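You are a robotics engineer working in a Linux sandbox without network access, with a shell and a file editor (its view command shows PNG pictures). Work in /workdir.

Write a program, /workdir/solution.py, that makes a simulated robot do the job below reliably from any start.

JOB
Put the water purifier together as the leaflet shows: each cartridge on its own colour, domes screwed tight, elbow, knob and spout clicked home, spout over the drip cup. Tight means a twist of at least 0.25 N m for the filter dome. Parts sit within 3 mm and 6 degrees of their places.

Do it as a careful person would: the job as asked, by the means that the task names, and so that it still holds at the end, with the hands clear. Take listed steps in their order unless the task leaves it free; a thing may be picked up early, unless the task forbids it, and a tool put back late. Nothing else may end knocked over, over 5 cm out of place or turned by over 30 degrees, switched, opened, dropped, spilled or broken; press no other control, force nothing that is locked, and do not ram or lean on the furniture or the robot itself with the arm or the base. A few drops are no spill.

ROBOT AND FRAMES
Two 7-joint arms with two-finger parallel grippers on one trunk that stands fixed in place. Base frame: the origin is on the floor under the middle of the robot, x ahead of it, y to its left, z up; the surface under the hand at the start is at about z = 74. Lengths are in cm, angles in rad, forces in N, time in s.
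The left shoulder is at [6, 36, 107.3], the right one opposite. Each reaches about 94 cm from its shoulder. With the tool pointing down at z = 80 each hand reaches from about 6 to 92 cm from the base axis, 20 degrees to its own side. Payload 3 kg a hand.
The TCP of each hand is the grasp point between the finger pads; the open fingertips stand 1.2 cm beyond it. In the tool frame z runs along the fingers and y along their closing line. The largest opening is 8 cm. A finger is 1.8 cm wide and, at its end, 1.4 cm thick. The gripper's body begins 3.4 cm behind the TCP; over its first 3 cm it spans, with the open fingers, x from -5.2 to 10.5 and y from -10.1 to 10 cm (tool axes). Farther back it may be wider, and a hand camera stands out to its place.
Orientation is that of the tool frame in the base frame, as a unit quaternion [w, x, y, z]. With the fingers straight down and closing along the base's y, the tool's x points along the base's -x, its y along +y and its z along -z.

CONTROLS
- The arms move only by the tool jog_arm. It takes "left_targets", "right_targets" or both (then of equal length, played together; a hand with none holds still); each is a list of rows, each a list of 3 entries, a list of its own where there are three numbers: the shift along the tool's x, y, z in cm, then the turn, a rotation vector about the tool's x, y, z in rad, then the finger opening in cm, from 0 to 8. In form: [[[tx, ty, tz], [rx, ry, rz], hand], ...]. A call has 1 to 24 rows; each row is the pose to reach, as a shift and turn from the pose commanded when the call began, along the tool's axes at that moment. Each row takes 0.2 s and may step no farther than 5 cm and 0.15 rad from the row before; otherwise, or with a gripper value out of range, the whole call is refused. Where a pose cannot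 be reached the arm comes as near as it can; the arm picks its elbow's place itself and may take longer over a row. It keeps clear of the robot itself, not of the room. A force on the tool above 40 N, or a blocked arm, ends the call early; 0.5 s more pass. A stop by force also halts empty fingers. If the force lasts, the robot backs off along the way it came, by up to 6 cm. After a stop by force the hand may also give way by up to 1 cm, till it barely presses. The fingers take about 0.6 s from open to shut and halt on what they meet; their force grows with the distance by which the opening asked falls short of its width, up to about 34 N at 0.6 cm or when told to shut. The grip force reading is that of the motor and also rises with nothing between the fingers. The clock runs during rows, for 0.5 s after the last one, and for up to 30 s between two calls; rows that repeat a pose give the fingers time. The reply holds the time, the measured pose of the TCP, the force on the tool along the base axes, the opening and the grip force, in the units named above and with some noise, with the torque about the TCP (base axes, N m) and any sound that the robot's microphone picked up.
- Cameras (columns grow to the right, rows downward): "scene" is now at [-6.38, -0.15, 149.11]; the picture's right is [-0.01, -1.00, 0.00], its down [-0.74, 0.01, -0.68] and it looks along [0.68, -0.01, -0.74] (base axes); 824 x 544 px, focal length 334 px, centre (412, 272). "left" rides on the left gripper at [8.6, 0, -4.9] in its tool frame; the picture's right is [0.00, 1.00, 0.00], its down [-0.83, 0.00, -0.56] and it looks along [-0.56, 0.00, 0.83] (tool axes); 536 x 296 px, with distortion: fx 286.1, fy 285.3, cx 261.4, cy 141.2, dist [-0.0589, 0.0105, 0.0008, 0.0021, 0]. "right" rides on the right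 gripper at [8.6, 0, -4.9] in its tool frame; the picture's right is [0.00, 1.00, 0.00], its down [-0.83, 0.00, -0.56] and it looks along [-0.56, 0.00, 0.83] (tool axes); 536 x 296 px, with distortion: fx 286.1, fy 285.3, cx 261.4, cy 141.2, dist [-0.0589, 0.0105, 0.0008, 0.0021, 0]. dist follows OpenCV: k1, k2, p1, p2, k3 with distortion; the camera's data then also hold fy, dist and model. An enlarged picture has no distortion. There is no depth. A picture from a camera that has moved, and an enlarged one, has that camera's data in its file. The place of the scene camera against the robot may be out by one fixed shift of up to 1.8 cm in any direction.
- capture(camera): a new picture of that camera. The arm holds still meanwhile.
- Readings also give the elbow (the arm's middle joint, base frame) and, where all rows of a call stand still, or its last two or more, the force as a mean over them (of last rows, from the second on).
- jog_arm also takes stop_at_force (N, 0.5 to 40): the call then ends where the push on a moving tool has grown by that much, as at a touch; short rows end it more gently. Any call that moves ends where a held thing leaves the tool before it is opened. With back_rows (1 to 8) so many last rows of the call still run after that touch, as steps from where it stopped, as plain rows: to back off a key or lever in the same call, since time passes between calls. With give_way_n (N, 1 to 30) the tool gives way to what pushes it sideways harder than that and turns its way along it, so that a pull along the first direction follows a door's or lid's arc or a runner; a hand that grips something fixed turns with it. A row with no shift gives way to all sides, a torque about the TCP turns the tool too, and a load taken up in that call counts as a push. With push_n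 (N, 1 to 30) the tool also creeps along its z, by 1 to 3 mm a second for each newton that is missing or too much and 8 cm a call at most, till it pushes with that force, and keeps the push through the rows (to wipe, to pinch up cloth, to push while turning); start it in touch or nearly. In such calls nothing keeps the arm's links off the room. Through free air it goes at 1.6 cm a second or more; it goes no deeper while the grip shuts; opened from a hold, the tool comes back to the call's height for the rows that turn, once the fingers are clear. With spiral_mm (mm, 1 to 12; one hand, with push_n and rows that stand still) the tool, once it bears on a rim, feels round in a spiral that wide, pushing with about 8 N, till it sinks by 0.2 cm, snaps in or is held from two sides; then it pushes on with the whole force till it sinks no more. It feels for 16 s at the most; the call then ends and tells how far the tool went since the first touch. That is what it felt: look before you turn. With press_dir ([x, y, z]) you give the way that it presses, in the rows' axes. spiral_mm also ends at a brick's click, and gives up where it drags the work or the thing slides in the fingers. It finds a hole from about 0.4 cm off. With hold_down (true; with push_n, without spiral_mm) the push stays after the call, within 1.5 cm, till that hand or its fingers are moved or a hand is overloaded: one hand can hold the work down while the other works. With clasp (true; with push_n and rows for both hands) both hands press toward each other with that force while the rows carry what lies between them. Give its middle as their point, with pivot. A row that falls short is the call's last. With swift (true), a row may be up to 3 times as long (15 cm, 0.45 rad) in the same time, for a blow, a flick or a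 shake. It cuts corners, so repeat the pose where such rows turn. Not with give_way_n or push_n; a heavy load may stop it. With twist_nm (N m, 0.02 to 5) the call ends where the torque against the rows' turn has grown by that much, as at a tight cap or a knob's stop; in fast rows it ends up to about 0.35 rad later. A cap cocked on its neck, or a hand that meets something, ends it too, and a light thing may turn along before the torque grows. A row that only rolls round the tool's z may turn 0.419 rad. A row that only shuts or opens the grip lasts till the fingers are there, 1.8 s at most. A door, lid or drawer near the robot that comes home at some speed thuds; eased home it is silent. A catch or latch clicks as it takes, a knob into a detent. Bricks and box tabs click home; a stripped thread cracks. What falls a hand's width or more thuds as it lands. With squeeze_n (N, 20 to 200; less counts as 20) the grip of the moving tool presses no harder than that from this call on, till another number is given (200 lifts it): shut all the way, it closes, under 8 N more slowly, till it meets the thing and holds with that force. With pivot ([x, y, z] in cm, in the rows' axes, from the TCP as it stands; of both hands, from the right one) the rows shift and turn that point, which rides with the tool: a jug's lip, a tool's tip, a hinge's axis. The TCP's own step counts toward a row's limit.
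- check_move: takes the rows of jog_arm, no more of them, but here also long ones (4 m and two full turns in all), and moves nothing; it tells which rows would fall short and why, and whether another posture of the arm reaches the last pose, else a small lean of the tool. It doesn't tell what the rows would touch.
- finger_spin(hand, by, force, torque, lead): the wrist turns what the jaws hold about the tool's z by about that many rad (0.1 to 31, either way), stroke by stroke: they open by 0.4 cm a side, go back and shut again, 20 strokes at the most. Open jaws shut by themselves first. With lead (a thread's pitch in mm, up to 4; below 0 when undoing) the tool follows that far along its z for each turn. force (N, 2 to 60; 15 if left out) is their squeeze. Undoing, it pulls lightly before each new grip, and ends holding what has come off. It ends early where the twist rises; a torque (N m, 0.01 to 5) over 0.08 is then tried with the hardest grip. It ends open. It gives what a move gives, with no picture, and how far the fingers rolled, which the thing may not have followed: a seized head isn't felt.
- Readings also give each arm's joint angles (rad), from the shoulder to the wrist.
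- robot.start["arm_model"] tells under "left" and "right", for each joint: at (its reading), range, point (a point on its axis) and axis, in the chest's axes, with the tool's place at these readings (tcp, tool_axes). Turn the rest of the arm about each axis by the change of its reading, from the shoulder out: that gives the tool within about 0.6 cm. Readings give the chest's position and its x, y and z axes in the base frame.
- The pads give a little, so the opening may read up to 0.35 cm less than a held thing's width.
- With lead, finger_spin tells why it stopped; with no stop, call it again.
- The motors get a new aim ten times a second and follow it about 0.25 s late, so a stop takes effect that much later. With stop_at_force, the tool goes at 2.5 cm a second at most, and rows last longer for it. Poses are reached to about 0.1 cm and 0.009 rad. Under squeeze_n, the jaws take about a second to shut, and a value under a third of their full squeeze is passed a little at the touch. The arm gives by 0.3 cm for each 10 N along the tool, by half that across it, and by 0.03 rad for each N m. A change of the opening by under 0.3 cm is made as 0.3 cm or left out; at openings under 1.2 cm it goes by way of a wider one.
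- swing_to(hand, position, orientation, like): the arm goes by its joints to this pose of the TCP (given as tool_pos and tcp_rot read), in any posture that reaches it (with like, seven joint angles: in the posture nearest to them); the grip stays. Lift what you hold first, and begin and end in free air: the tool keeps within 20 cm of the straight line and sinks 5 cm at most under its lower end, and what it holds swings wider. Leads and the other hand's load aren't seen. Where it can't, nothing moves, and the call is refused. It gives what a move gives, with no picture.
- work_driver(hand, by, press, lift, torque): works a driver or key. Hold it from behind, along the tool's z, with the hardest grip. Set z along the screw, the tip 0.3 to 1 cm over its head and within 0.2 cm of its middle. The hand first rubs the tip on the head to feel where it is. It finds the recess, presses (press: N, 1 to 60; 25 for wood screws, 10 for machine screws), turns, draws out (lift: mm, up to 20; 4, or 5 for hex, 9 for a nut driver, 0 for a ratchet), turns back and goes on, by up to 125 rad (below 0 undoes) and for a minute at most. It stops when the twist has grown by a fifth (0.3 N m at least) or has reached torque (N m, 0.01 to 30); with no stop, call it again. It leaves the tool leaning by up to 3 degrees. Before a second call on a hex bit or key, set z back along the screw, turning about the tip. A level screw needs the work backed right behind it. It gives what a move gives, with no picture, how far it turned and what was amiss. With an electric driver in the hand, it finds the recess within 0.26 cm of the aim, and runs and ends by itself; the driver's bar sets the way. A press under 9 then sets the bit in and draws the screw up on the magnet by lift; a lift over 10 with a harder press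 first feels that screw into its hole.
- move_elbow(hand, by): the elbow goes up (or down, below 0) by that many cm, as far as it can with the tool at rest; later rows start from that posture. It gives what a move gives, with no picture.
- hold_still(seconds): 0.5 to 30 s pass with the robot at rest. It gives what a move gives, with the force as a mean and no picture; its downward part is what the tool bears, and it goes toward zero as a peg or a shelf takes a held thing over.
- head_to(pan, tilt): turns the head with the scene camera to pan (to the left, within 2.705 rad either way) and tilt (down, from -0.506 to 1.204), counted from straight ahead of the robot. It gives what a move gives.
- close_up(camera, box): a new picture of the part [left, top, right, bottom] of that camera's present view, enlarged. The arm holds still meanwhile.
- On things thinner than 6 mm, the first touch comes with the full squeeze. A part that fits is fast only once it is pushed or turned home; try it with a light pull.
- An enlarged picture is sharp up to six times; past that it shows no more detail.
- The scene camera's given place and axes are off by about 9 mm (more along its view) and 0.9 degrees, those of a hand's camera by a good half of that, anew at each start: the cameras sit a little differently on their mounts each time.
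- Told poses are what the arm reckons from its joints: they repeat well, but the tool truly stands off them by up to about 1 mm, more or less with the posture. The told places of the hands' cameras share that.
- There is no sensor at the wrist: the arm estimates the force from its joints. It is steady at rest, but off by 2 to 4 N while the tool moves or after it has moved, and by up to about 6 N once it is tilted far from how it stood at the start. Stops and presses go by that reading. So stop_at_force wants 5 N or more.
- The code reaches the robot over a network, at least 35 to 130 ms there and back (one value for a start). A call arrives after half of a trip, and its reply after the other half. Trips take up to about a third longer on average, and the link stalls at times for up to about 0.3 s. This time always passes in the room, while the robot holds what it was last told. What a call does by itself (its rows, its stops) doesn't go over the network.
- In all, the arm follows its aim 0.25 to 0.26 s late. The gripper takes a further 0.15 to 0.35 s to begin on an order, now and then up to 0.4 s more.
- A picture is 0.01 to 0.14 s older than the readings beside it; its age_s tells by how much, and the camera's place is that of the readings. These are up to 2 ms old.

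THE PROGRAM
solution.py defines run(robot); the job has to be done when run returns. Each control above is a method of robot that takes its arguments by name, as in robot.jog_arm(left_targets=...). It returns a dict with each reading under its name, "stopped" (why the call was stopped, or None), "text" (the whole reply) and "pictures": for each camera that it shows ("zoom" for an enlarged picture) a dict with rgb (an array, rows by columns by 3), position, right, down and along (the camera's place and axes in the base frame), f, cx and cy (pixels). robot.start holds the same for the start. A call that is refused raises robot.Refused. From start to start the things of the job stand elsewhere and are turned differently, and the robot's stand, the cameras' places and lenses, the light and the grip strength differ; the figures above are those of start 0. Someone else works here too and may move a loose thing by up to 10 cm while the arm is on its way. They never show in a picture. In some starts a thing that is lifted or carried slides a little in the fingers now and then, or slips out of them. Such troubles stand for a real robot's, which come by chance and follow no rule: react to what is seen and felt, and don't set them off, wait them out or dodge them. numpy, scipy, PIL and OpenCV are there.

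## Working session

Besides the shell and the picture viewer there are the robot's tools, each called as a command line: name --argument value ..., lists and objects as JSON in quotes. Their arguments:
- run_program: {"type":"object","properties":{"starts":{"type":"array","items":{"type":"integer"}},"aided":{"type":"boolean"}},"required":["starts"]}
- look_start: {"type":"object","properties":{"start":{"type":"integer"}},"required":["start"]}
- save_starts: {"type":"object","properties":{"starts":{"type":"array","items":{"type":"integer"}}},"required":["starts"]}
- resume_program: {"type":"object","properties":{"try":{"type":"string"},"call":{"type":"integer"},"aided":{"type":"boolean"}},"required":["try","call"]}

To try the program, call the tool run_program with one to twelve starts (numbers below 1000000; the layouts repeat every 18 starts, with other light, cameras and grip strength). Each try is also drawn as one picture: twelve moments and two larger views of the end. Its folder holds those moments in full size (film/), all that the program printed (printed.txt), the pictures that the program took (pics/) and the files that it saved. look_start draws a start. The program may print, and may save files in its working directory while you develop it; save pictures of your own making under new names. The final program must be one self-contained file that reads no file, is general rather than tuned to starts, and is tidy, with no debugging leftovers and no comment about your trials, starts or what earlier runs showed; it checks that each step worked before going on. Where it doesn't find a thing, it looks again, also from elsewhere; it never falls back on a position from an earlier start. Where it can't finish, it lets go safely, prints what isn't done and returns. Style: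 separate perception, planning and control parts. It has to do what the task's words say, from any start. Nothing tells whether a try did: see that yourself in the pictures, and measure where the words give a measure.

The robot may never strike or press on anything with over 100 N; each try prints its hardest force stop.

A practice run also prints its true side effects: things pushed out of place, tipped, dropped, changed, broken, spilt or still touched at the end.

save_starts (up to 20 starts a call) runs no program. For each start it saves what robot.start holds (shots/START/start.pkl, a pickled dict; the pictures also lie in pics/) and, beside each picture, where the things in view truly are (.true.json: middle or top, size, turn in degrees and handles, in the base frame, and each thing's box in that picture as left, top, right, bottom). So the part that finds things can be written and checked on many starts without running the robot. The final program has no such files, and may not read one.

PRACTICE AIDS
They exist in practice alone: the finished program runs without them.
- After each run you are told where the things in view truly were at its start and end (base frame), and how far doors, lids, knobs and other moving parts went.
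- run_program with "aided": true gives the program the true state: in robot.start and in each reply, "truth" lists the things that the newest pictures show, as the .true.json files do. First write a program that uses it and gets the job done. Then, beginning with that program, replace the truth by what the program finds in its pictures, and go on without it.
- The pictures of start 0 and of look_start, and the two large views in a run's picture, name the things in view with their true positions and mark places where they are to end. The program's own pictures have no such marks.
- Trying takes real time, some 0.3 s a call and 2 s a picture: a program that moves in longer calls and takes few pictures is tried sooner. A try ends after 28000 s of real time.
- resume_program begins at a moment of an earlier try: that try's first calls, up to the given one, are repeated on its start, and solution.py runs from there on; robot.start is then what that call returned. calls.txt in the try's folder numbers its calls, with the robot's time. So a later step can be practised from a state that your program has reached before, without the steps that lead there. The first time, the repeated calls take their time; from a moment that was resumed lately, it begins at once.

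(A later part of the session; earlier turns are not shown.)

```bash
cd /workdir && ls -la . src exp runs && cat solution.py
```

```text
.:
total 44
drwxr-xr-x  8 agent agent 4096 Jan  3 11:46 .
drwxr-xr-x 22 root  root  4096 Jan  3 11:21 ..
drwxr-xr-x  3 agent agent 4096 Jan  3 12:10 exp
drwxr-xr-x  2 agent agent 4096 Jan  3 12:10 pics
drwxr-xr-x  9 agent agent 4096 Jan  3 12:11 runs
drwxr-xr-x 20 agent agent 4096 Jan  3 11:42 shots
-rw-r--r--  1 agent agent 2567 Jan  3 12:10 solution.py
drwxr-xr-x  2 agent agent 4096 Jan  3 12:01 src
drwxr-xr-x  3 agent agent 4096 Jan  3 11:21 start0
-rw-r--r--  1 agent agent  600 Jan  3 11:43 survey.py

exp:
total 72
drwxr-xr-x 3 agent agent 4096 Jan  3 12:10 .
drwxr-xr-x 8 agent agent 4096 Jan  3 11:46 ..
drwxr-xr-x 2 agent agent 4096 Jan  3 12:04 __pycache__
-rw-r--r-- 1 agent agent  441 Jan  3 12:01 dev.py
-rw-r--r-- 1 agent agent 3708 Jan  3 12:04 ex.py
-rw-r--r-- 1 agent agent 1008 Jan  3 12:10 fix.pkl
-rw-r--r-- 1 agent agent 1849 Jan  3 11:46 kin.py
-rw-r--r-- 1 agent agent 1118 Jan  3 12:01 m1.py
-rw-r--r-- 1 agent agent  463 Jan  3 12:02 m2.pkl
-rw-r--r-- 1 agent agent 1703 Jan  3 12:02 m2.py
-rw-r--r-- 1 agent agent 3058 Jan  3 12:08 m3.py
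-rw-r--r-- 1 agent agent 1097 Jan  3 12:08 m4.py
-rw-r--r-- 1 agent agent 5533 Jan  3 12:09 m5.py
-rw-r--r-- 1 agent agent 2404 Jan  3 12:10 m6.py
-rw-r--r-- 1 agent agent  517 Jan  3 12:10 m7.py
-rw-r--r-- 1 agent agent 3512 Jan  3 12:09 meas.py
-rw-r--r-- 1 agent agent  924 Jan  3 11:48 sheet.py

runs:
total 36
drwxr-xr-x 9 agent agent 4096 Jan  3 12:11 .
drwxr-xr-x 8 agent agent 4096 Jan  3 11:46 ..
drwxr-xr-x 3 agent agent 4096 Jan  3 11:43 002_start1
drwxr-xr-x 4 agent agent 4096 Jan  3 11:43 003_start0
drwxr-xr-x 4 agent agent 4096 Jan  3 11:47 004_start2
drwxr-xr-x 4 agent agent 4096 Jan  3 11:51 005_start2
drwxr-xr-x 4 agent agent 4096 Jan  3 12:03 006_start12
drwxr-xr-x 4 agent agent 4096 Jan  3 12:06 007_start12
drwxr-xr-x 4 agent agent 4096 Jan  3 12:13 008_start2

src:
total 20
drwxr-xr-x 2 agent agent 4096 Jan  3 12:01 .
drwxr-xr-x 8 agent agent 4096 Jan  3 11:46 ..
-rw-r--r-- 1 agent agent 2853 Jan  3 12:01 a_maths.py
-rw-r--r-- 1 agent agent 7431 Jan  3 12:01 b_shape.py
import sys; sys.path.insert(0,'/workdir/exp')
from ex import *
B=pose(rv([0,0,np.radians(-94.1)]),[67.035,-18.614,74])
def b(x,y,z): return (B@[x,y,z,1])[:3]
YB=np.radians(-4.1)
def run(robot):
    x=X(robot); h='right'
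    def probe(n,d=.1,lim=25):
        for i in range(n):
            r=x.rel(h,[0,0,-d],hold=1); x.say(h)
            if abs(r[h+'_ft_force'][2])>lim or r['stopped']: break
    def own(tag): 
        r=robot.close_up(camera=h,box=[110,130,410,296]); p=r['pictures']['zoom']; p.update(cam=h,tag=tag,tool={k:x.T(k) for k in x.A},width={k:x.r[k+'_width'] for k in x.A}); x.pics.append(p)
    def sc(P,tag,span=12): x.shot('scene',P,span,tag)
    x.swing('left',pose(down(),[35,45,112])); x.shot('scene'); x.pics.pop()
    print('RING')
    x.swing(h,pose(down(np.radians(-97)+np.pi),[50.69,-11.335,88])); x.jog(h,w=6.6,hold=2)
    x.rel(h,[0,0,76.5-88]); own('ring open')
    for w in (5.9,5.6,5.3,5.0): x.jog(h,w=w,hold=4,say=True); own('ring %.1f'%w)
    x.rel(h,[0,0,9],say=True); own('ring up')
    x.jog(h,pose(down(YB),b(0,4.5,11.5)),say=True); own('ring over')
    x.jog(h,pose(down(YB),b(0,4.5,5.8)),say=True); probe(6,.3); own('ring low')
    x.jog(h,w=6.6,hold=4,say=True); x.rel(h,[0,0,8]); own('ring placed')
    print('CART')
    x.jog(h,pose(down(),[55.4,6.6,90]),w=6); x.rel(h,[0,0,81.3-90]); x.jog(h,w=0,hold=5,say=True,squeeze_n=20); x.rel(h,[0,0,12],say=True); own('cart')
    x.jog(h,pose(down(YB),b(0,4.5,6.2+7.3+1.5))); own('cart over')
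    x.rel(h,[0,0,-1.8]); probe(8,.2,15); x.jog(h,w=5,hold=4,say=True); x.rel(h,[0,0,6]); own('cart placed')
    print('STOP')
    x.jog(h,pose(down(),[43.04,-4.06,92]),w=3); x.rel(h,[0,0,76.75-92]); own('stop open'); x.jog(h,w=0,hold=5,say=True); x.rel(h,[0,0,17],say=True); own('stop')
    x.jog(h,pose(down(YB),b(0,4.5,13.1+1.75+2.5))); own('stop over')
    x.rel(h,[0,0,-1.5]); probe(8,.2,15); x.jog(h,w=3,hold=4,say=True); x.rel(h,[0,0,6]); own('stop placed')
    print('DOME')
    a=unit([-0.88,0.475,0]); P=np.array([70.587,-46.405,76.75])+10.8*a
    z=unit(-a-[0,0,1]); xx=unit(-a+[0,0,1]); G=pose(np.column_stack([xx,np.cross(z,xx),z]),P)
    x.jog(h,w=7.5); x.swing(h,pose(None,[0,0,22])@G); x.jog(h,G@pose(None,[0,0,-7])); own('dome pre'); x.jog(h,G,step=2); x.jog(h,w=0,hold=5,say=True,squeeze_n=200); own('dome'); x.rel(h,[0,0,26],say=True); own('dome up')
    x.save()
    for yaw in (YB,):
        G2=pose(down(yaw,(0,0,0))@rv([0,-np.pi/4,0]),b(0,4.5,15.5+10.8+2))
        print(G2[:3,:3]); x.swing(h,G2); x.say(h); own('dome over'); sc(b(0,4.5,18),'dome over',30)
    x.save()
```

```bash
cd /workdir && cat src/a_maths.py src/b_shape.py exp/ex.py exp/kin.py
```

```text
import itertools

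import cv2
import numpy as np
from scipy.spatial.transform import Rotation

# ======================================================================================
# Geometry helpers (lengths in cm, angles in rad, poses as 4 x 4 matrices)
# ======================================================================================

EX, EY, EZ = np.eye(3)
TABLE_Z = 74.0
HANDS = ("left", "right")


def norm(v):
    return np.sqrt(np.sum(np.square(v), axis=-1))


def unit(v):
    v = np.asarray(v, float)
    return v / np.maximum(norm(v), 1e-12)[..., None]


def turn(vector):
    """Rotation matrices of rotation vectors."""
    return Rotation.from_rotvec(np.array(vector, float)).as_matrix()


def turn_vector(matrix):
    """Rotation vectors of rotation matrices."""
    return Rotation.from_matrix(np.array(matrix)).as_rotvec()


def pose(place=(0, 0, 0), axes=np.eye(3)):
    place, axes = np.asarray(place, float), np.asarray(axes, float)
    out = np.zeros(np.broadcast_shapes(place.shape[:-1], axes.shape[:-2]) + (4, 4))
    out[..., :3, :3], out[..., :3, 3], out[..., 3, 3] = axes, place, 1.0
    return out


def spin(angle, axis=EZ):
    """Poses that only turn about an axis through the origin."""
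    return pose(axes=turn(np.multiply.outer(angle, axis)))


def inverse(frame):
    back = np.swapaxes(frame[..., :3, :3], -1, -2)
    return pose(-(back @ frame[..., :3, 3:])[..., 0], back)


def apply(frame, points):
    """Points (n x 3) carried by one pose or by a stack of poses."""
    points = np.asarray(points, float)
    moved = points @ np.swapaxes(frame[..., :3, :3], -1, -2)
    return moved + (frame[..., :3, 3] if points.ndim == 1 else frame[..., None, :3, 3])


def frame_along(axis, origin=(0, 0, 0)):
    """A pose whose z runs along the axis."""
    z = unit(axis)
    x = unit(np.cross(EY if abs(z[1]) < 0.9 else EZ, z))
    return pose(origin, np.column_stack([x, np.cross(z, x), z]))


def nudged(frame, step, centre=None):
    """The pose after a shift (first three numbers) and a turn about the centre (last three)."""
    centre = frame[:3, 3] if centre is None else centre
    rotation = turn(step[3:])
    return pose(centre + step[:3] - rotation @ centre, rotation) @ frame


def blend(start, end, shares):
    """Poses on the straight way between two poses."""
    shares = np.asarray(shares, float)[:, None]
    twist = turn_vector(end[:3, :3] @ start[:3, :3].T)
    return pose(start[:3, 3] + shares * (end[:3, 3] - start[:3, 3]), turn(shares * twist) @ start[:3, :3])


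def angle_between(a, b):
    return np.arccos(np.clip(np.sum(unit(a) * unit(b), axis=-1), -1, 1))


def wrapped(angle):
    return (angle + np.pi) % (2 * np.pi) - np.pi


def ramp(value, zero, one):
    """0 at the one bound, 1 at the other, straight in between."""
    return np.clip((value - zero) / (one - zero), 0, 1)
# ======================================================================================
# Shapes: turned solids and boxes, with what a camera sees of them
# ======================================================================================


class Shape:
    """A rigid body built of turned profiles and boxes, in its own frame."""

    def __init__(self, name):
        self.name = name
        self.cones = np.zeros((0, 11))     # origin, axis, r0, z0, r1, z1, opaque
        self.boxes = []                    # (low corner, high corner)
        self.edge_points = np.zeros((0, 3))
        self.edge_tangents = np.zeros((0, 3))
        self.edge_inward = np.zeros((0, 3))
        self.skin_points = np.zeros((0, 3))
        self.skin_colours = []
        self.solids = []                   # (frame, half sizes, corner radius) for keeping clear
        self.core = []                     # (point, colour): seen in that colour from all sides
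        self.rims = []

    @staticmethod
    def round_count(radius):
        return int(np.clip(radius * 18, 14, 48))

    @staticmethod
    def limb_count(length):
        return int(np.clip(length / 0.3, 2, 16))

    def _edges(self, points, tangents):
        self.edge_points = np.vstack([self.edge_points, points])
        self.edge_tangents = np.vstack([self.edge_tangents, tangents])

    def _skin(self, points, colour):
        if colour:
            self.skin_points = np.vstack([self.skin_points, points])
            self.skin_colours += [colour] * len(points)

    def circle(self, radius, z, frame=np.eye(4)):
        angles = np.linspace(0, 2 * np.pi, self.round_count(radius), endpoint=False) + z
        outward = np.column_stack([np.cos(angles), np.sin(angles), 0 * angles])
        self.rims.append((radius, z, frame, len(self.edge_points), len(angles)))
        self._edges(apply(frame, radius * outward + z * EZ), np.cross(EZ, outward) @ frame[:3, :3].T)
        return self

    def lathe(self, profile, colour=None, frame=np.eye(4), soft=(), opaque=True):
        """Adds a profile of (radius, z) points; the corners listed in soft show no edge."""
        for index, (radius, z) in enumerate(profile):
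            if radius > 0 and index not in soft:
                self.circle(radius, z, frame)
        for (r0, z0), (r1, z1) in zip(profile, profile[1:]):
            self.cones = np.vstack([self.cones, [*frame[:3, 3], *frame[:3, 2], r0, z0, r1, z1, opaque]])
            length = np.hypot(r1 - r0, z1 - z0)
            if length > 0.3:
                count = int(np.clip(3 * length * (r0 + r1), 6, 40))
                share, angles = np.linspace(0.2, 0.8, count), 2.4 * np.arange(count)
                radii = r0 + share * (r1 - r0)
                points = np.column_stack([radii * np.cos(angles), radii * np.sin(angles), z0 + share * (z1 - z0)])
                self._skin(apply(frame, points), colour)
        return self

    def line(self, start, end, spacing=1.0):
        start, end = np.asarray(start, float), np.asarray(end, float)
        count = max(int(norm(end - start) / spacing), 1)
        shares = (np.arange(count)[:, None] + 0.5) / count
        self._edges(start + shares * (end - start), np.tile(unit(end - start), (count, 1)))
        return self

    def box(self, low, high, colour=None, outline=True):
        low, high = np.asarray(low, float), np.asarray(high, float)
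        self.boxes.append((low, high))
        self.solids.append((pose((low + high) / 2), (high - low) / 2, 0.0))
        corners = [(low[0], low[1]), (high[0], low[1]), (high[0], high[1]), (low[0], high[1])]
        for a, b in zip(corners, corners[1:] + corners[:1]) if outline else ():
            self.line((*a, high[2]), (*b, high[2]))
        xs, ys = (np.linspace(low[i], high[i], int((high[i] - low[i]) / 2.5) + 3)[1:-1] for i in (0, 1))
        self._skin(np.array([(x, y, high[2]) for x in xs for y in ys]), colour)
        return self

    def cylinder(self, radius, low, high, frame=np.eye(4)):
        """Adds a solid to keep clear of."""
        self.solids.append((frame @ pose((0, 0, (low + high) / 2)), np.array([0, 0, (high - low) / 2]), radius))
        return self

    def finish(self):
        extent = np.vstack([self.edge_points, self.skin_points] + [np.array(b) for b in self.boxes])
        self.centre = (extent.min(0) + extent.max(0)) / 2
        self.size = norm(extent - self.centre).max() + 0.3
        self.skin_colours = np.array(self.skin_colours)
        return self

    def outline(self, eye):
        """Points and tangents of all edges, with the limbs of the round parts as seen from the eye."""
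        points, tangents = [self.edge_points], [self.edge_tangents]
        for cone in self.cones:
            origin, axis, (r0, z0, r1, z1) = cone[:3], cone[3:6], cone[6:10]
            if abs(z1 - z0) < 0.35:
                continue
            height = (eye - origin) @ axis
            radial = eye - origin - height * axis
            cosine = (r0 + (r1 - r0) * (height - z0) / (z1 - z0)) / max(norm(radial), 1e-6)
            if abs(cosine) > 0.95:
                continue
            count = self.limb_count(abs(z1 - z0))
            shares = (np.arange(count)[:, None] + 0.5) / count
            for side in (-1, 1):
                out = cosine * unit(radial) + side * np.sqrt(1 - cosine ** 2) * np.cross(axis, unit(radial))
                start, end = origin + r0 * out + z0 * axis, origin + r1 * out + z1 * axis
                points.append(start + shares * (end - start))
                tangents.append(np.tile(unit(end - start), (count, 1)))
        return np.vstack(points), np.vstack(tangents)

    def hides(self, points, eye, slack=0.12):
        """Which of the points the shape hides from the eye."""
        length = norm(eye - points)
        rays = (eye - points) / length[:, None]
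        hidden = np.zeros(len(points), bool)
        cones = self.cones[self.cones[:, 10] > 0]
        with np.errstate(divide="ignore", invalid="ignore"):
            if len(cones):
                axis, (r0, z0, r1, z1) = cones[:, 3:6], cones[:, 6:10].T
                offset = points[:, None] - cones[:, :3]
                z, dz = np.einsum("psk,sk->ps", offset, axis), rays @ axis.T
                a, b = 1 - dz ** 2, np.einsum("psk,pk->ps", offset, rays) - z * dz
                c = np.einsum("psk,psk->ps", offset, offset) - z ** 2
                flat = np.abs(z1 - z0) < 1e-6
                t = (z0 - z) / dz
                reach = np.sqrt(np.maximum(a * t ** 2 + 2 * b * t + c, 0))
                hit = flat & (t > slack) & (t < length[:, None]) & ((reach - r0) * (reach - r1) < 0)
                slope = (r1 - r0) / np.where(flat, 1, z1 - z0)
                radius = r0 + slope * (z - z0)
                a, b, c = a - (slope * dz) ** 2, b - radius * slope * dz, c - radius ** 2
                root = np.sqrt(b * b - a * c)
                for t in ((-b - root) / a, (-b + root) / a):
                    level = z + t * dz
                    hit |= ~flat & (t > slack) & (t < length[:, None]) & ((level - z0) * (level - z1) < 0)
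                hidden |= hit.any(1)
            for low, high in self.boxes:
                first, second = (low - points) / rays, (high - points) / rays
                enter, leave = np.minimum(first, second).max(1), np.maximum(first, second).min(1)
                hidden |= (enter < leave) & (leave > slack) & (enter < length)
        return hidden
import sys,os,time,pickle
from kin import *
np.set_printoptions(precision=3,suppress=True,linewidth=150)
CAM=pose(np.array([[0,1,0],[-0.8265,0,-0.563],[-0.563,0,0.8265]]).T,[8.6,0,-4.9])
def look(P,az,el,dist,roll=0):
    "tool pose whose camera sees P from azimuth az (deg, 0 = camera on robot side looking +x), elevation el"
    az,el=np.radians([az,el]); a=np.array([np.cos(az)*np.cos(el),np.sin(az)*np.cos(el),-np.sin(el)])
    r=np.array([-np.sin(az),np.cos(az),0]); d=np.cross(a,r)
    C=pose(np.array([r,d,a]).T@rv([0,0,np.radians(roll)]),np.array(P)-dist*a)
    return C@np.linalg.inv(CAM)
class X:
    def __init__(s,robot):
        s.robot=robot; s.r=robot.start; s.pics=[]
        m=s.r.get('arm_model') or pickle.load(open('/workdir/shots/0/start.pkl','rb'))['arm_model']
        s.A={h:Arm(m[h],np.array([0,0,107.3])) for h in('left','right')}
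        s.cmd={h:tcp(s.r,h) for h in s.A}; s.w={h:min(8,s.r[h+'_width']) for h in s.A}; s.truth={}
    def q(s,h): return np.array(s.r[h+'_joint angles'])
    def T(s,h): return tcp(s.r,h)
    def solve(s,h,T):
        rng=np.random.default_rng(0); best=None
        for k in range(12):
            q0=np.array([0,0,0,2.2,0,1,0.])+(rng.normal(size=7)*[.4,.3,.4,.2,.8,.4,1.2] if k else 0)
            q=s.A[h].ik(T,np.clip(q0,*s.A[h].lim.T))
            if q is not None:
                c=np.sum((q-[0,0,0,2.2,0,1,0])**2*[2,1,2,.5,.5,.3,.2])
                if best is None or c<best[0]: best=(c,q)
        return None if best is None else best[1]
    def swing(s,h,T):
        q=s.solve(h,T)
        if q is None: print('no ik'); return None
        try: s.r=s.robot.swing_to(hand=h,position=[float(x) for x in T[:3,3]],orientation=R2quat(T[:3,:3]),like=[float(x) for x in q])
        except s.robot.Refused as e: print('refused',e); return None
        s.cmd[h]=T
        if s.r['stopped']: print('STOP',s.r['stopped']); s.cmd[h]=s.T(h)
        return s.r
    def jog(s,h,T=None,w=None,step=4,hold=0,say=False,**kw):
        if T is None: T=s.cmd[h]
        if w is not None: s.w[h]=w
        D=np.linalg.inv(s.cmd[h])@T; v=Rot.from_matrix(D[:3,:3]).as_rotvec()
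        n=min(24-hold,int(max(np.linalg.norm(D[:3,3])/step,np.linalg.norm(v)/.14))+1)
        rows=[[list(D[:3,3]*min(1,(i+1)/n)),list(v*min(1,(i+1)/n)),s.w[h]] for i in range(n+hold)]
        c=s.r['clock']; s.r=s.robot.jog_arm(**{h+'_targets':rows},**kw)
        s.cmd[h]=s.T(h) if s.r['stopped'] or 'push_n' in kw else T
        if say or s.r['stopped']: s.say(h,s.r['clock']-c)
        return s.r
    def rel(s,h,d,**kw): return s.jog(h,pose(None,d)@s.cmd[h],**kw)
    def say(s,h,dt=0):
        r=s.r; print('  ',h,'dt %.1f'%dt,r[h+'_tool_pos'],'F',r[h+'_ft_force'],'M',r[h+'_moment'],'w',r[h+'_width'],r[h+'_gripper_force'],'|',r['text'].split('head pan, tilt')[-1].split('\n',1)[1:] )
    def shot(s,h,P=None,span=None,tag=''):
        if P is None: r=s.robot.capture(camera=h); p=r['pictures'][h]
        else:
            if h=='scene': c=s.scene; C=pose(np.array([c['right'],c['down'],c['along']]).T,c['position']); f,cx,cy,asp=c['f'],c['cx'],c['cy'],824/544
            else: C=s.T(h)@CAM; f,cx,cy,asp=286,261,141,536/296
            x=np.linalg.inv(C)@np.r_[P,1]; u,v=x[:2]/x[2]*f+[cx,cy]; b=span/2/x[2]*f
            W,H=(824,544) if h=='scene' else (536,296); r=s.robot.close_up(camera=h,box=[max(0,int(u-b*asp)),max(0,int(v-b)),min(W,int(u+b*asp)),min(H,int(v+b))]); p=r['pictures']['zoom']
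        if h=='scene' and P is None: s.scene=p
        p.update(cam=h,tag=tag,tool={k:s.T(k) for k in s.A},q={k:s.q(k) for k in s.A},width={k:s.r[k+'_width'] for k in s.A},truth=r.get('truth')); s.pics.append(p); return p
    def save(s): pickle.dump(s.pics,open('pics.pkl','wb'))
import numpy as np
from scipy.spatial.transform import Rotation as Rot
def unit(v):
    v=np.asarray(v,float); return v/np.linalg.norm(v,axis=-1,keepdims=True)
def pose(R=None,p=None):
    T=np.eye(4)
    if R is not None: T[:3,:3]=R
    if p is not None: T[:3,3]=p
    return T
def rv(v): return Rot.from_rotvec(v).as_matrix()
def quat2R(q): return Rot.from_quat([q[1],q[2],q[3],q[0]]).as_matrix()
def R2quat(R):
    x,y,z,w=Rot.from_matrix(R).as_quat(); return [float(w),float(x),float(y),float(z)]
def skew(a): return np.array([[0,-a[2],a[1]],[a[2],0,-a[0]],[-a[1],a[0],0.]])
class Arm:
    def __init__(s,m,chest):
        s.at=np.array(m['at']); s.lim=np.array(m['range']); s.pt=np.array(m['point'])+chest; s.ax=unit(m['axis'])
        s.T0=pose(Rot.from_matrix(np.array(m['tool_axes']).T).as_matrix(),np.array(m['tcp'])+chest)
    def links(s,q):
        T=np.eye(4); out=[]
        for i in range(7):
            R=rv(s.ax[i]*(q[i]-s.at[i])); T=T@pose(R,s.pt[i]-R@s.pt[i]); out.append(T)
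        return out
    def fk(s,q): return s.links(q)[-1]@s.T0
    def jac(s,q):
        L=s.links(q); T=L[-1]@s.T0; J=np.zeros((6,7))
        for i in range(7):
            a=L[i][:3,:3]@s.ax[i]; p=L[i][:3,:3]@s.pt[i]+L[i][:3,3]
            J[:3,i]=np.cross(a,T[:3,3]-p)/100; J[3:,i]=a
        return T,J
    def ik(s,T,q,n=100):
        q=np.array(q,float)
        for _ in range(n):
            F,J=s.jac(q); e=np.r_[(T[:3,3]-F[:3,3])/100,Rot.from_matrix(T[:3,:3]@F[:3,:3].T).as_rotvec()]
            if np.linalg.norm(e)<1e-5: return q
            d=J.T@np.linalg.solve(J@J.T+1e-4*np.eye(6),e); d*=min(1,0.2/np.abs(d).max())
            q=np.clip(q+d,s.lim[:,0]+.02,s.lim[:,1]-.02)
        return None
def tcp(r,h): return pose(quat2R(r[h+'_tcp_rot']),r[h+'_tool_pos'])
def down(yaw=0,lean=(0,0,0)): return rv(lean)@rv([0,0,yaw])@np.diag([-1.,1,-1])
```

View /workdir/pics/s.png

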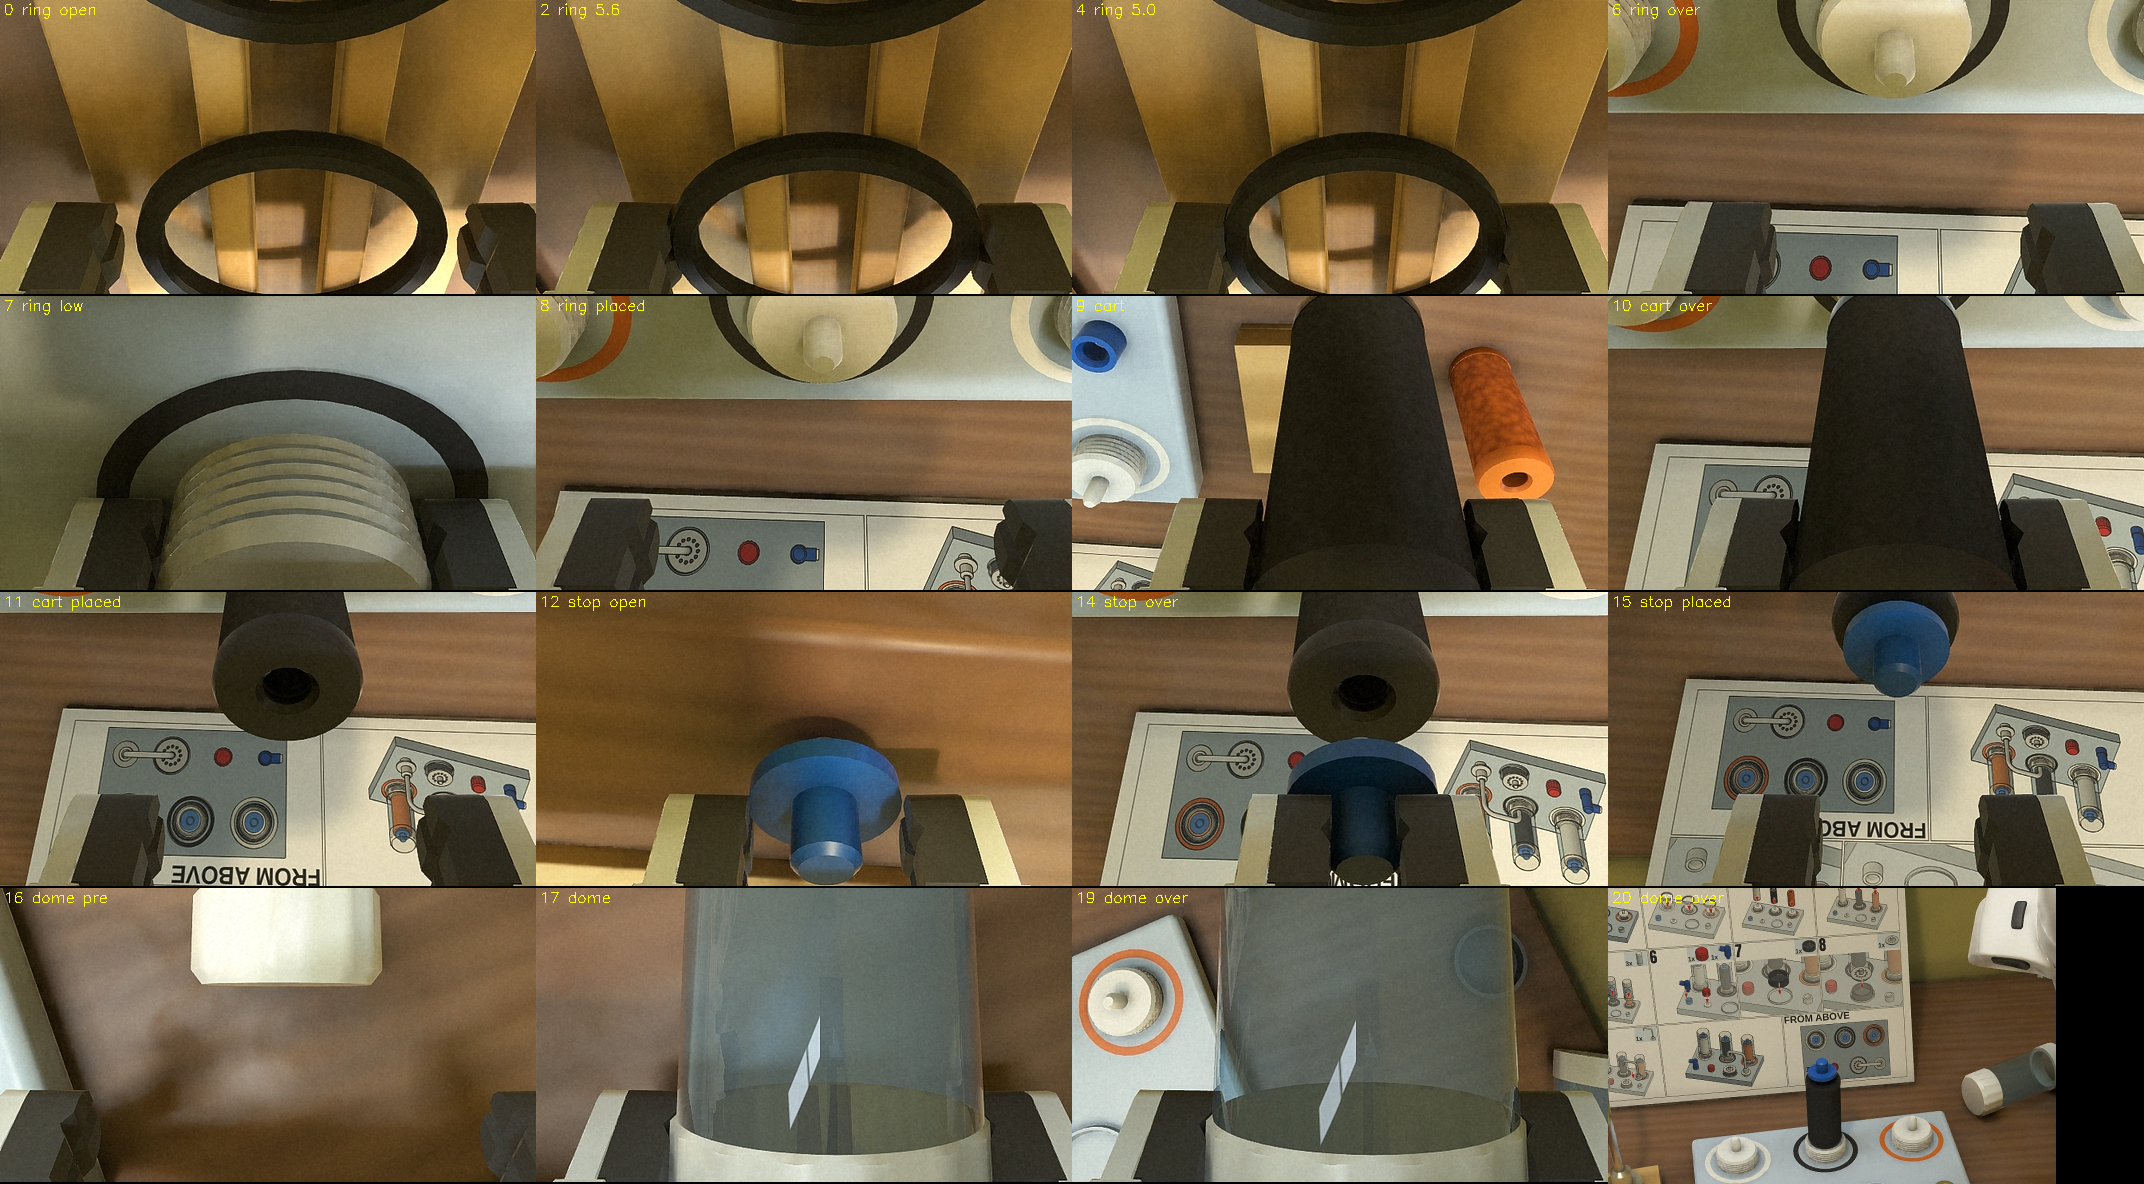

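View /workdir/start0/pics/000_scene.png

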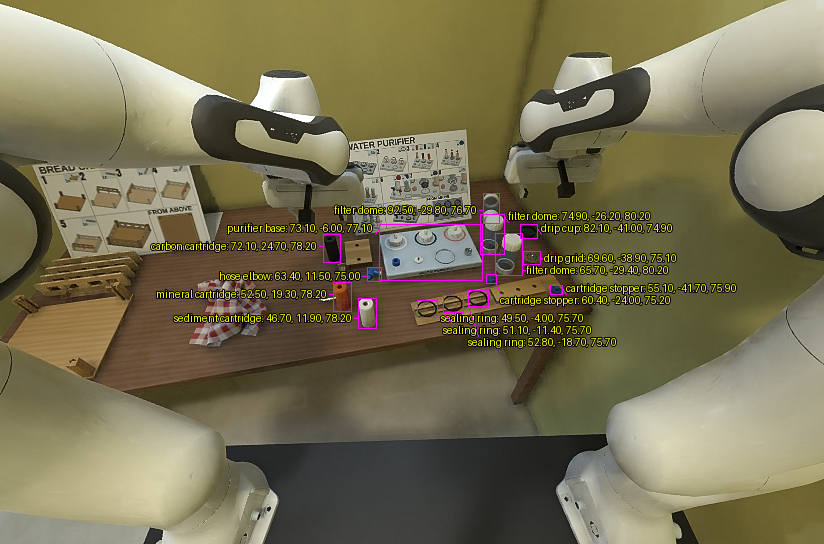

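```bash
cd /workdir && cat runs/008_start2/printed.txt | cut -c1-260 | head -120; cat runs/008_start2/calls.txt | cut -c1-200 | head -90
```

```text
RING
   right dt 2.1 [50.67, -11.35, 76.44] F [-0.1, -1.8, 1.7] M [0.19, 0.23, -0.09] w 5.9 0.0 | []
   right dt 1.7 [50.67, -11.35, 76.44] F [-0.2, -1.7, 1.7] M [0.19, 0.23, -0.09] w 5.6 0.1 | []
   right dt 1.7 [50.66, -11.35, 76.44] F [-0.2, -1.7, 1.7] M [0.18, 0.23, -0.09] w 5.36 1.7 | []
   right dt 2.0 [50.67, -11.35, 76.44] F [-0.3, -1.8, 1.8] M [0.19, 0.23, -0.09] w 4.91 2.0 | []
   right dt 1.4 [50.68, -11.38, 85.55] F [-1.6, -1.7, -0.4] M [0.37, -0.08, 0.15] w 4.85 0.0 | []
   right dt 2.9 [71.52, -18.95, 85.44] F [-0.5, -1.1, 0.1] M [0.14, 0.15, 0.12] w 4.85 0.0 | []
   right dt 1.2 [71.53, -18.93, 79.77] F [-0.2, -1.8, -1.2] M [0.3, 0.19, 0.22] w 4.85 0.1 | []
   right dt 0.0 [71.53, -18.94, 79.49] F [-0.5, -2.5, 0.3] M [0.36, 0.1, 0.26] w 4.85 0.0 | []
   right dt 0.0 [71.51, -18.92, 79.19] F [0.1, -2.5, 0.8] M [0.31, 0.07, 0.17] w 4.85 0.1 | []
   right dt 0.0 [71.53, -18.94, 78.88] F [-0.4, -1.7, 0.1] M [0.24, -0.01, 0.03] w 4.85 0.1 | []
   right dt 0.0 [71.53, -18.93, 78.63] F [-0.3, -2.3, -0.1] M [0.3, 0.11, 0.03] w 4.85 0.0 | []
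   right dt 0.0 [71.52, -18.92, 78.27] F [-0.7, -0.8, 0.5] M [0.09, 0.12, 0.02] w 4.85 0.0 | []
   right dt 0.0 [71.53, -18.91, 78.02] F [-0.7, -1.2, 1.1] M [0.05, 0.01, 0.03] w 4.85 0.1 | []
   right dt 2.1 [71.52, -18.92, 78.01] F [-0.5, -1.2, 1.1] M [0.06, 0.03, 0.03] w 6.66 0.1 | []
CART
   right dt 2.8 [55.37, 6.65, 81.28] F [-0.3, -1.4, 1.5] M [0.18, 0.22, 0.01] w 3.8 19.6 | []
   right dt 1.4 [55.39, 6.56, 93.29] F [-1.0, -1.5, -0.5] M [0.31, 0.08, 0.08] w 3.8 20.7 | []
   right dt 0.0 [71.53, -18.94, 86.99] F [-1.0, -2.0, 2.3] M [0.31, 0.13, 0.18] w 3.8 20.0 | []
   right dt 0.0 [71.53, -18.94, 86.8] F [-0.8, -1.4, 1.8] M [0.27, 0.13, 0.21] w 3.8 20.3 | []
   right dt 0.0 [71.52, -18.94, 86.64] F [-1.0, -1.3, 2.1] M [0.3, 0.11, 0.16] w 3.8 20.0 | []
   right dt 0.0 [71.55, -18.93, 86.39] F [-1.4, -1.6, 2.1] M [0.34, 0.05, 0.17] w 3.8 20.2 | []
   right dt 0.0 [71.54, -18.92, 86.24] F [-0.7, -1.2, 2.3] M [0.23, 0.17, 0.19] w 3.8 20.4 | []
   right dt 0.0 [71.52, -18.92, 85.98] F [-0.6, -1.1, 2.0] M [0.28, 0.15, 0.09] w 3.8 19.9 | []
   right dt 0.0 [71.56, -18.94, 85.89] F [-1.1, -1.8, 2.8] M [0.33, 0.14, 0.1] w 3.8 19.8 | []
   right dt 0.0 [71.57, -18.93, 85.89] F [-1.8, -2.1, 6.4] M [0.31, 0.18, 0.09] w 3.8 19.5 | []
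   right dt 2.4 [71.57, -18.93, 85.89] F [-0.7, -1.7, 2.4] M [0.35, 0.16, 0.11] w 4.99 0.1 | []
STOP
   right dt 2.7 [43.01, -4.03, 76.75] F [0.3, -0.6, 0.7] M [0.2, 0.19, 0.25] w 1.2 18.6 | []
   right dt 1.6 [42.98, -4.11, 93.77] F [-1.0, -2.4, -1.6] M [0.17, 0.0, -0.15] w 1.2 18.8 | []
   right dt 0.0 [71.54, -18.91, 89.72] F [-0.2, -1.7, 1.0] M [0.18, 0.06, 0.11] w 1.2 18.6 | []
   right dt 0.0 [71.53, -18.91, 89.43] F [0.1, -1.4, 0.8] M [0.07, 0.21, 0.06] w 1.2 18.1 | []
   right dt 0.0 [71.55, -18.9, 89.43] F [-1.0, -1.9, 5.2] M [0.07, 0.25, 0.05] w 1.2 18.6 | []
   right dt 0.0 [71.58, -18.9, 89.43] F [-1.5, -2.0, 8.2] M [0.06, 0.21, 0.1] w 1.2 18.3 | []
   right dt 0.0 [71.55, -18.92, 89.42] F [-2.3, -1.4, 10.7] M [0.0, 0.16, 0.09] w 1.2 18.8 | []
   right dt 0.0 [71.6, -18.92, 89.39] F [-3.5, -1.5, 13.2] M [0.02, 0.13, 0.06] w 1.2 18.3 | []
   right dt 0.0 [71.63, -18.93, 89.32] F [-3.3, -1.6, 13.9] M [0.05, 0.1, 0.05] w 1.2 18.2 | []
   right dt 0.0 [71.68, -18.92, 89.23] F [-2.8, -2.2, 16.4] M [0.07, 0.05, 0.08] w 1.2 17.5 | []
   right dt 2.5 [71.68, -18.91, 89.23] F [-1.4, -1.2, 0.1] M [0.03, 0.02, 0.11] w 3.0 0.0 | []
DOME
   right dt 2.2 [61.09, -41.24, 76.72] F [0.9, -1.9, 0.5] M [0.11, 0.05, 0.2] w 5.28 33.2 | []
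   right dt 2.1 [61.05, -41.23, 102.75] F [0.9, -3.0, -3.0] M [0.19, -0.13, 0.17] w 5.28 32.7 | []
[[-0.705  0.071  0.705]
 [ 0.051  0.997 -0.051]
 [-0.707  0.    -0.707]]
refused it found no way there; nothing moved
   right dt 0.0 [61.05, -41.23, 102.75] F [0.9, -3.0, -3.0] M [0.19, -0.13, 0.17] w 5.28 32.7 | []
1 2.6 s swing_to
2 2.7 s capture
3 5.0 s swing_to
4 6.4 s jog_arm
5 7.6 s jog_arm
6 7.7 s close_up
7 9.7 s jog_arm
8 9.8 s close_up
9 11.4 s jog_arm
10 11.4 s close_up
11 13.1 s jog_arm
12 13.1 s close_up
13 15.1 s jog_arm
14 15.3 s close_up
15 16.5 s jog_arm
16 16.6 s close_up
17 19.4 s jog_arm
18 19.5 s close_up
19 20.6 s jog_arm
20 21.6 s jog_arm
21 22.6 s jog_arm
22 23.6 s jog_arm
23 24.6 s jog_arm
24 25.6 s jog_arm
25 26.6 s jog_arm
26 26.7 s close_up
27 28.7 s jog_arm
28 29.9 s jog_arm
29 30.0 s close_up
30 32.2 s jog_arm
31 33.4 s jog_arm
32 36.2 s jog_arm
33 37.6 s jog_arm
34 37.7 s close_up
35 39.9 s jog_arm
36 40.2 s close_up
37 41.0 s jog_arm
38 42.0 s jog_arm
39 43.0 s jog_arm
40 44.0 s jog_arm
41 45.0 s jog_arm
42 46.0 s jog_arm
43 47.0 s jog_arm
44 48.0 s jog_arm
45 49.0 s jog_arm
46 51.4 s jog_arm
47 52.4 s jog_arm
48 52.5 s close_up
49 55.4 s jog_arm
50 56.8 s jog_arm
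51 56.9 s close_up
52 59.5 s jog_arm
53 61.1 s jog_arm
54 61.2 s close_up
55 63.6 s jog_arm
56 63.7 s close_up
57 64.5 s jog_arm
58 65.5 s jog_arm
59 66.5 s jog_arm
60 67.5 s jog_arm
61 68.5 s jog_arm
62 69.5 s jog_arm
63 70.5 s jog_arm
64 71.5 s jog_arm
65 72.4 s jog_arm
66 74.9 s jog_arm
67 75.9 s jog_arm
68 75.9 s close_up
69 77.1 s jog_arm
70 80.4 s swing_to
71 82.0 s jog_arm
72 82.1 s close_up
73 83.5 s jog_arm
74 85.7 s jog_arm
75 85.8 s close_up
76 87.8 s jog_arm
77 87.9 s close_up
78 88.2 s close_up
79 88.2 s close_up
```

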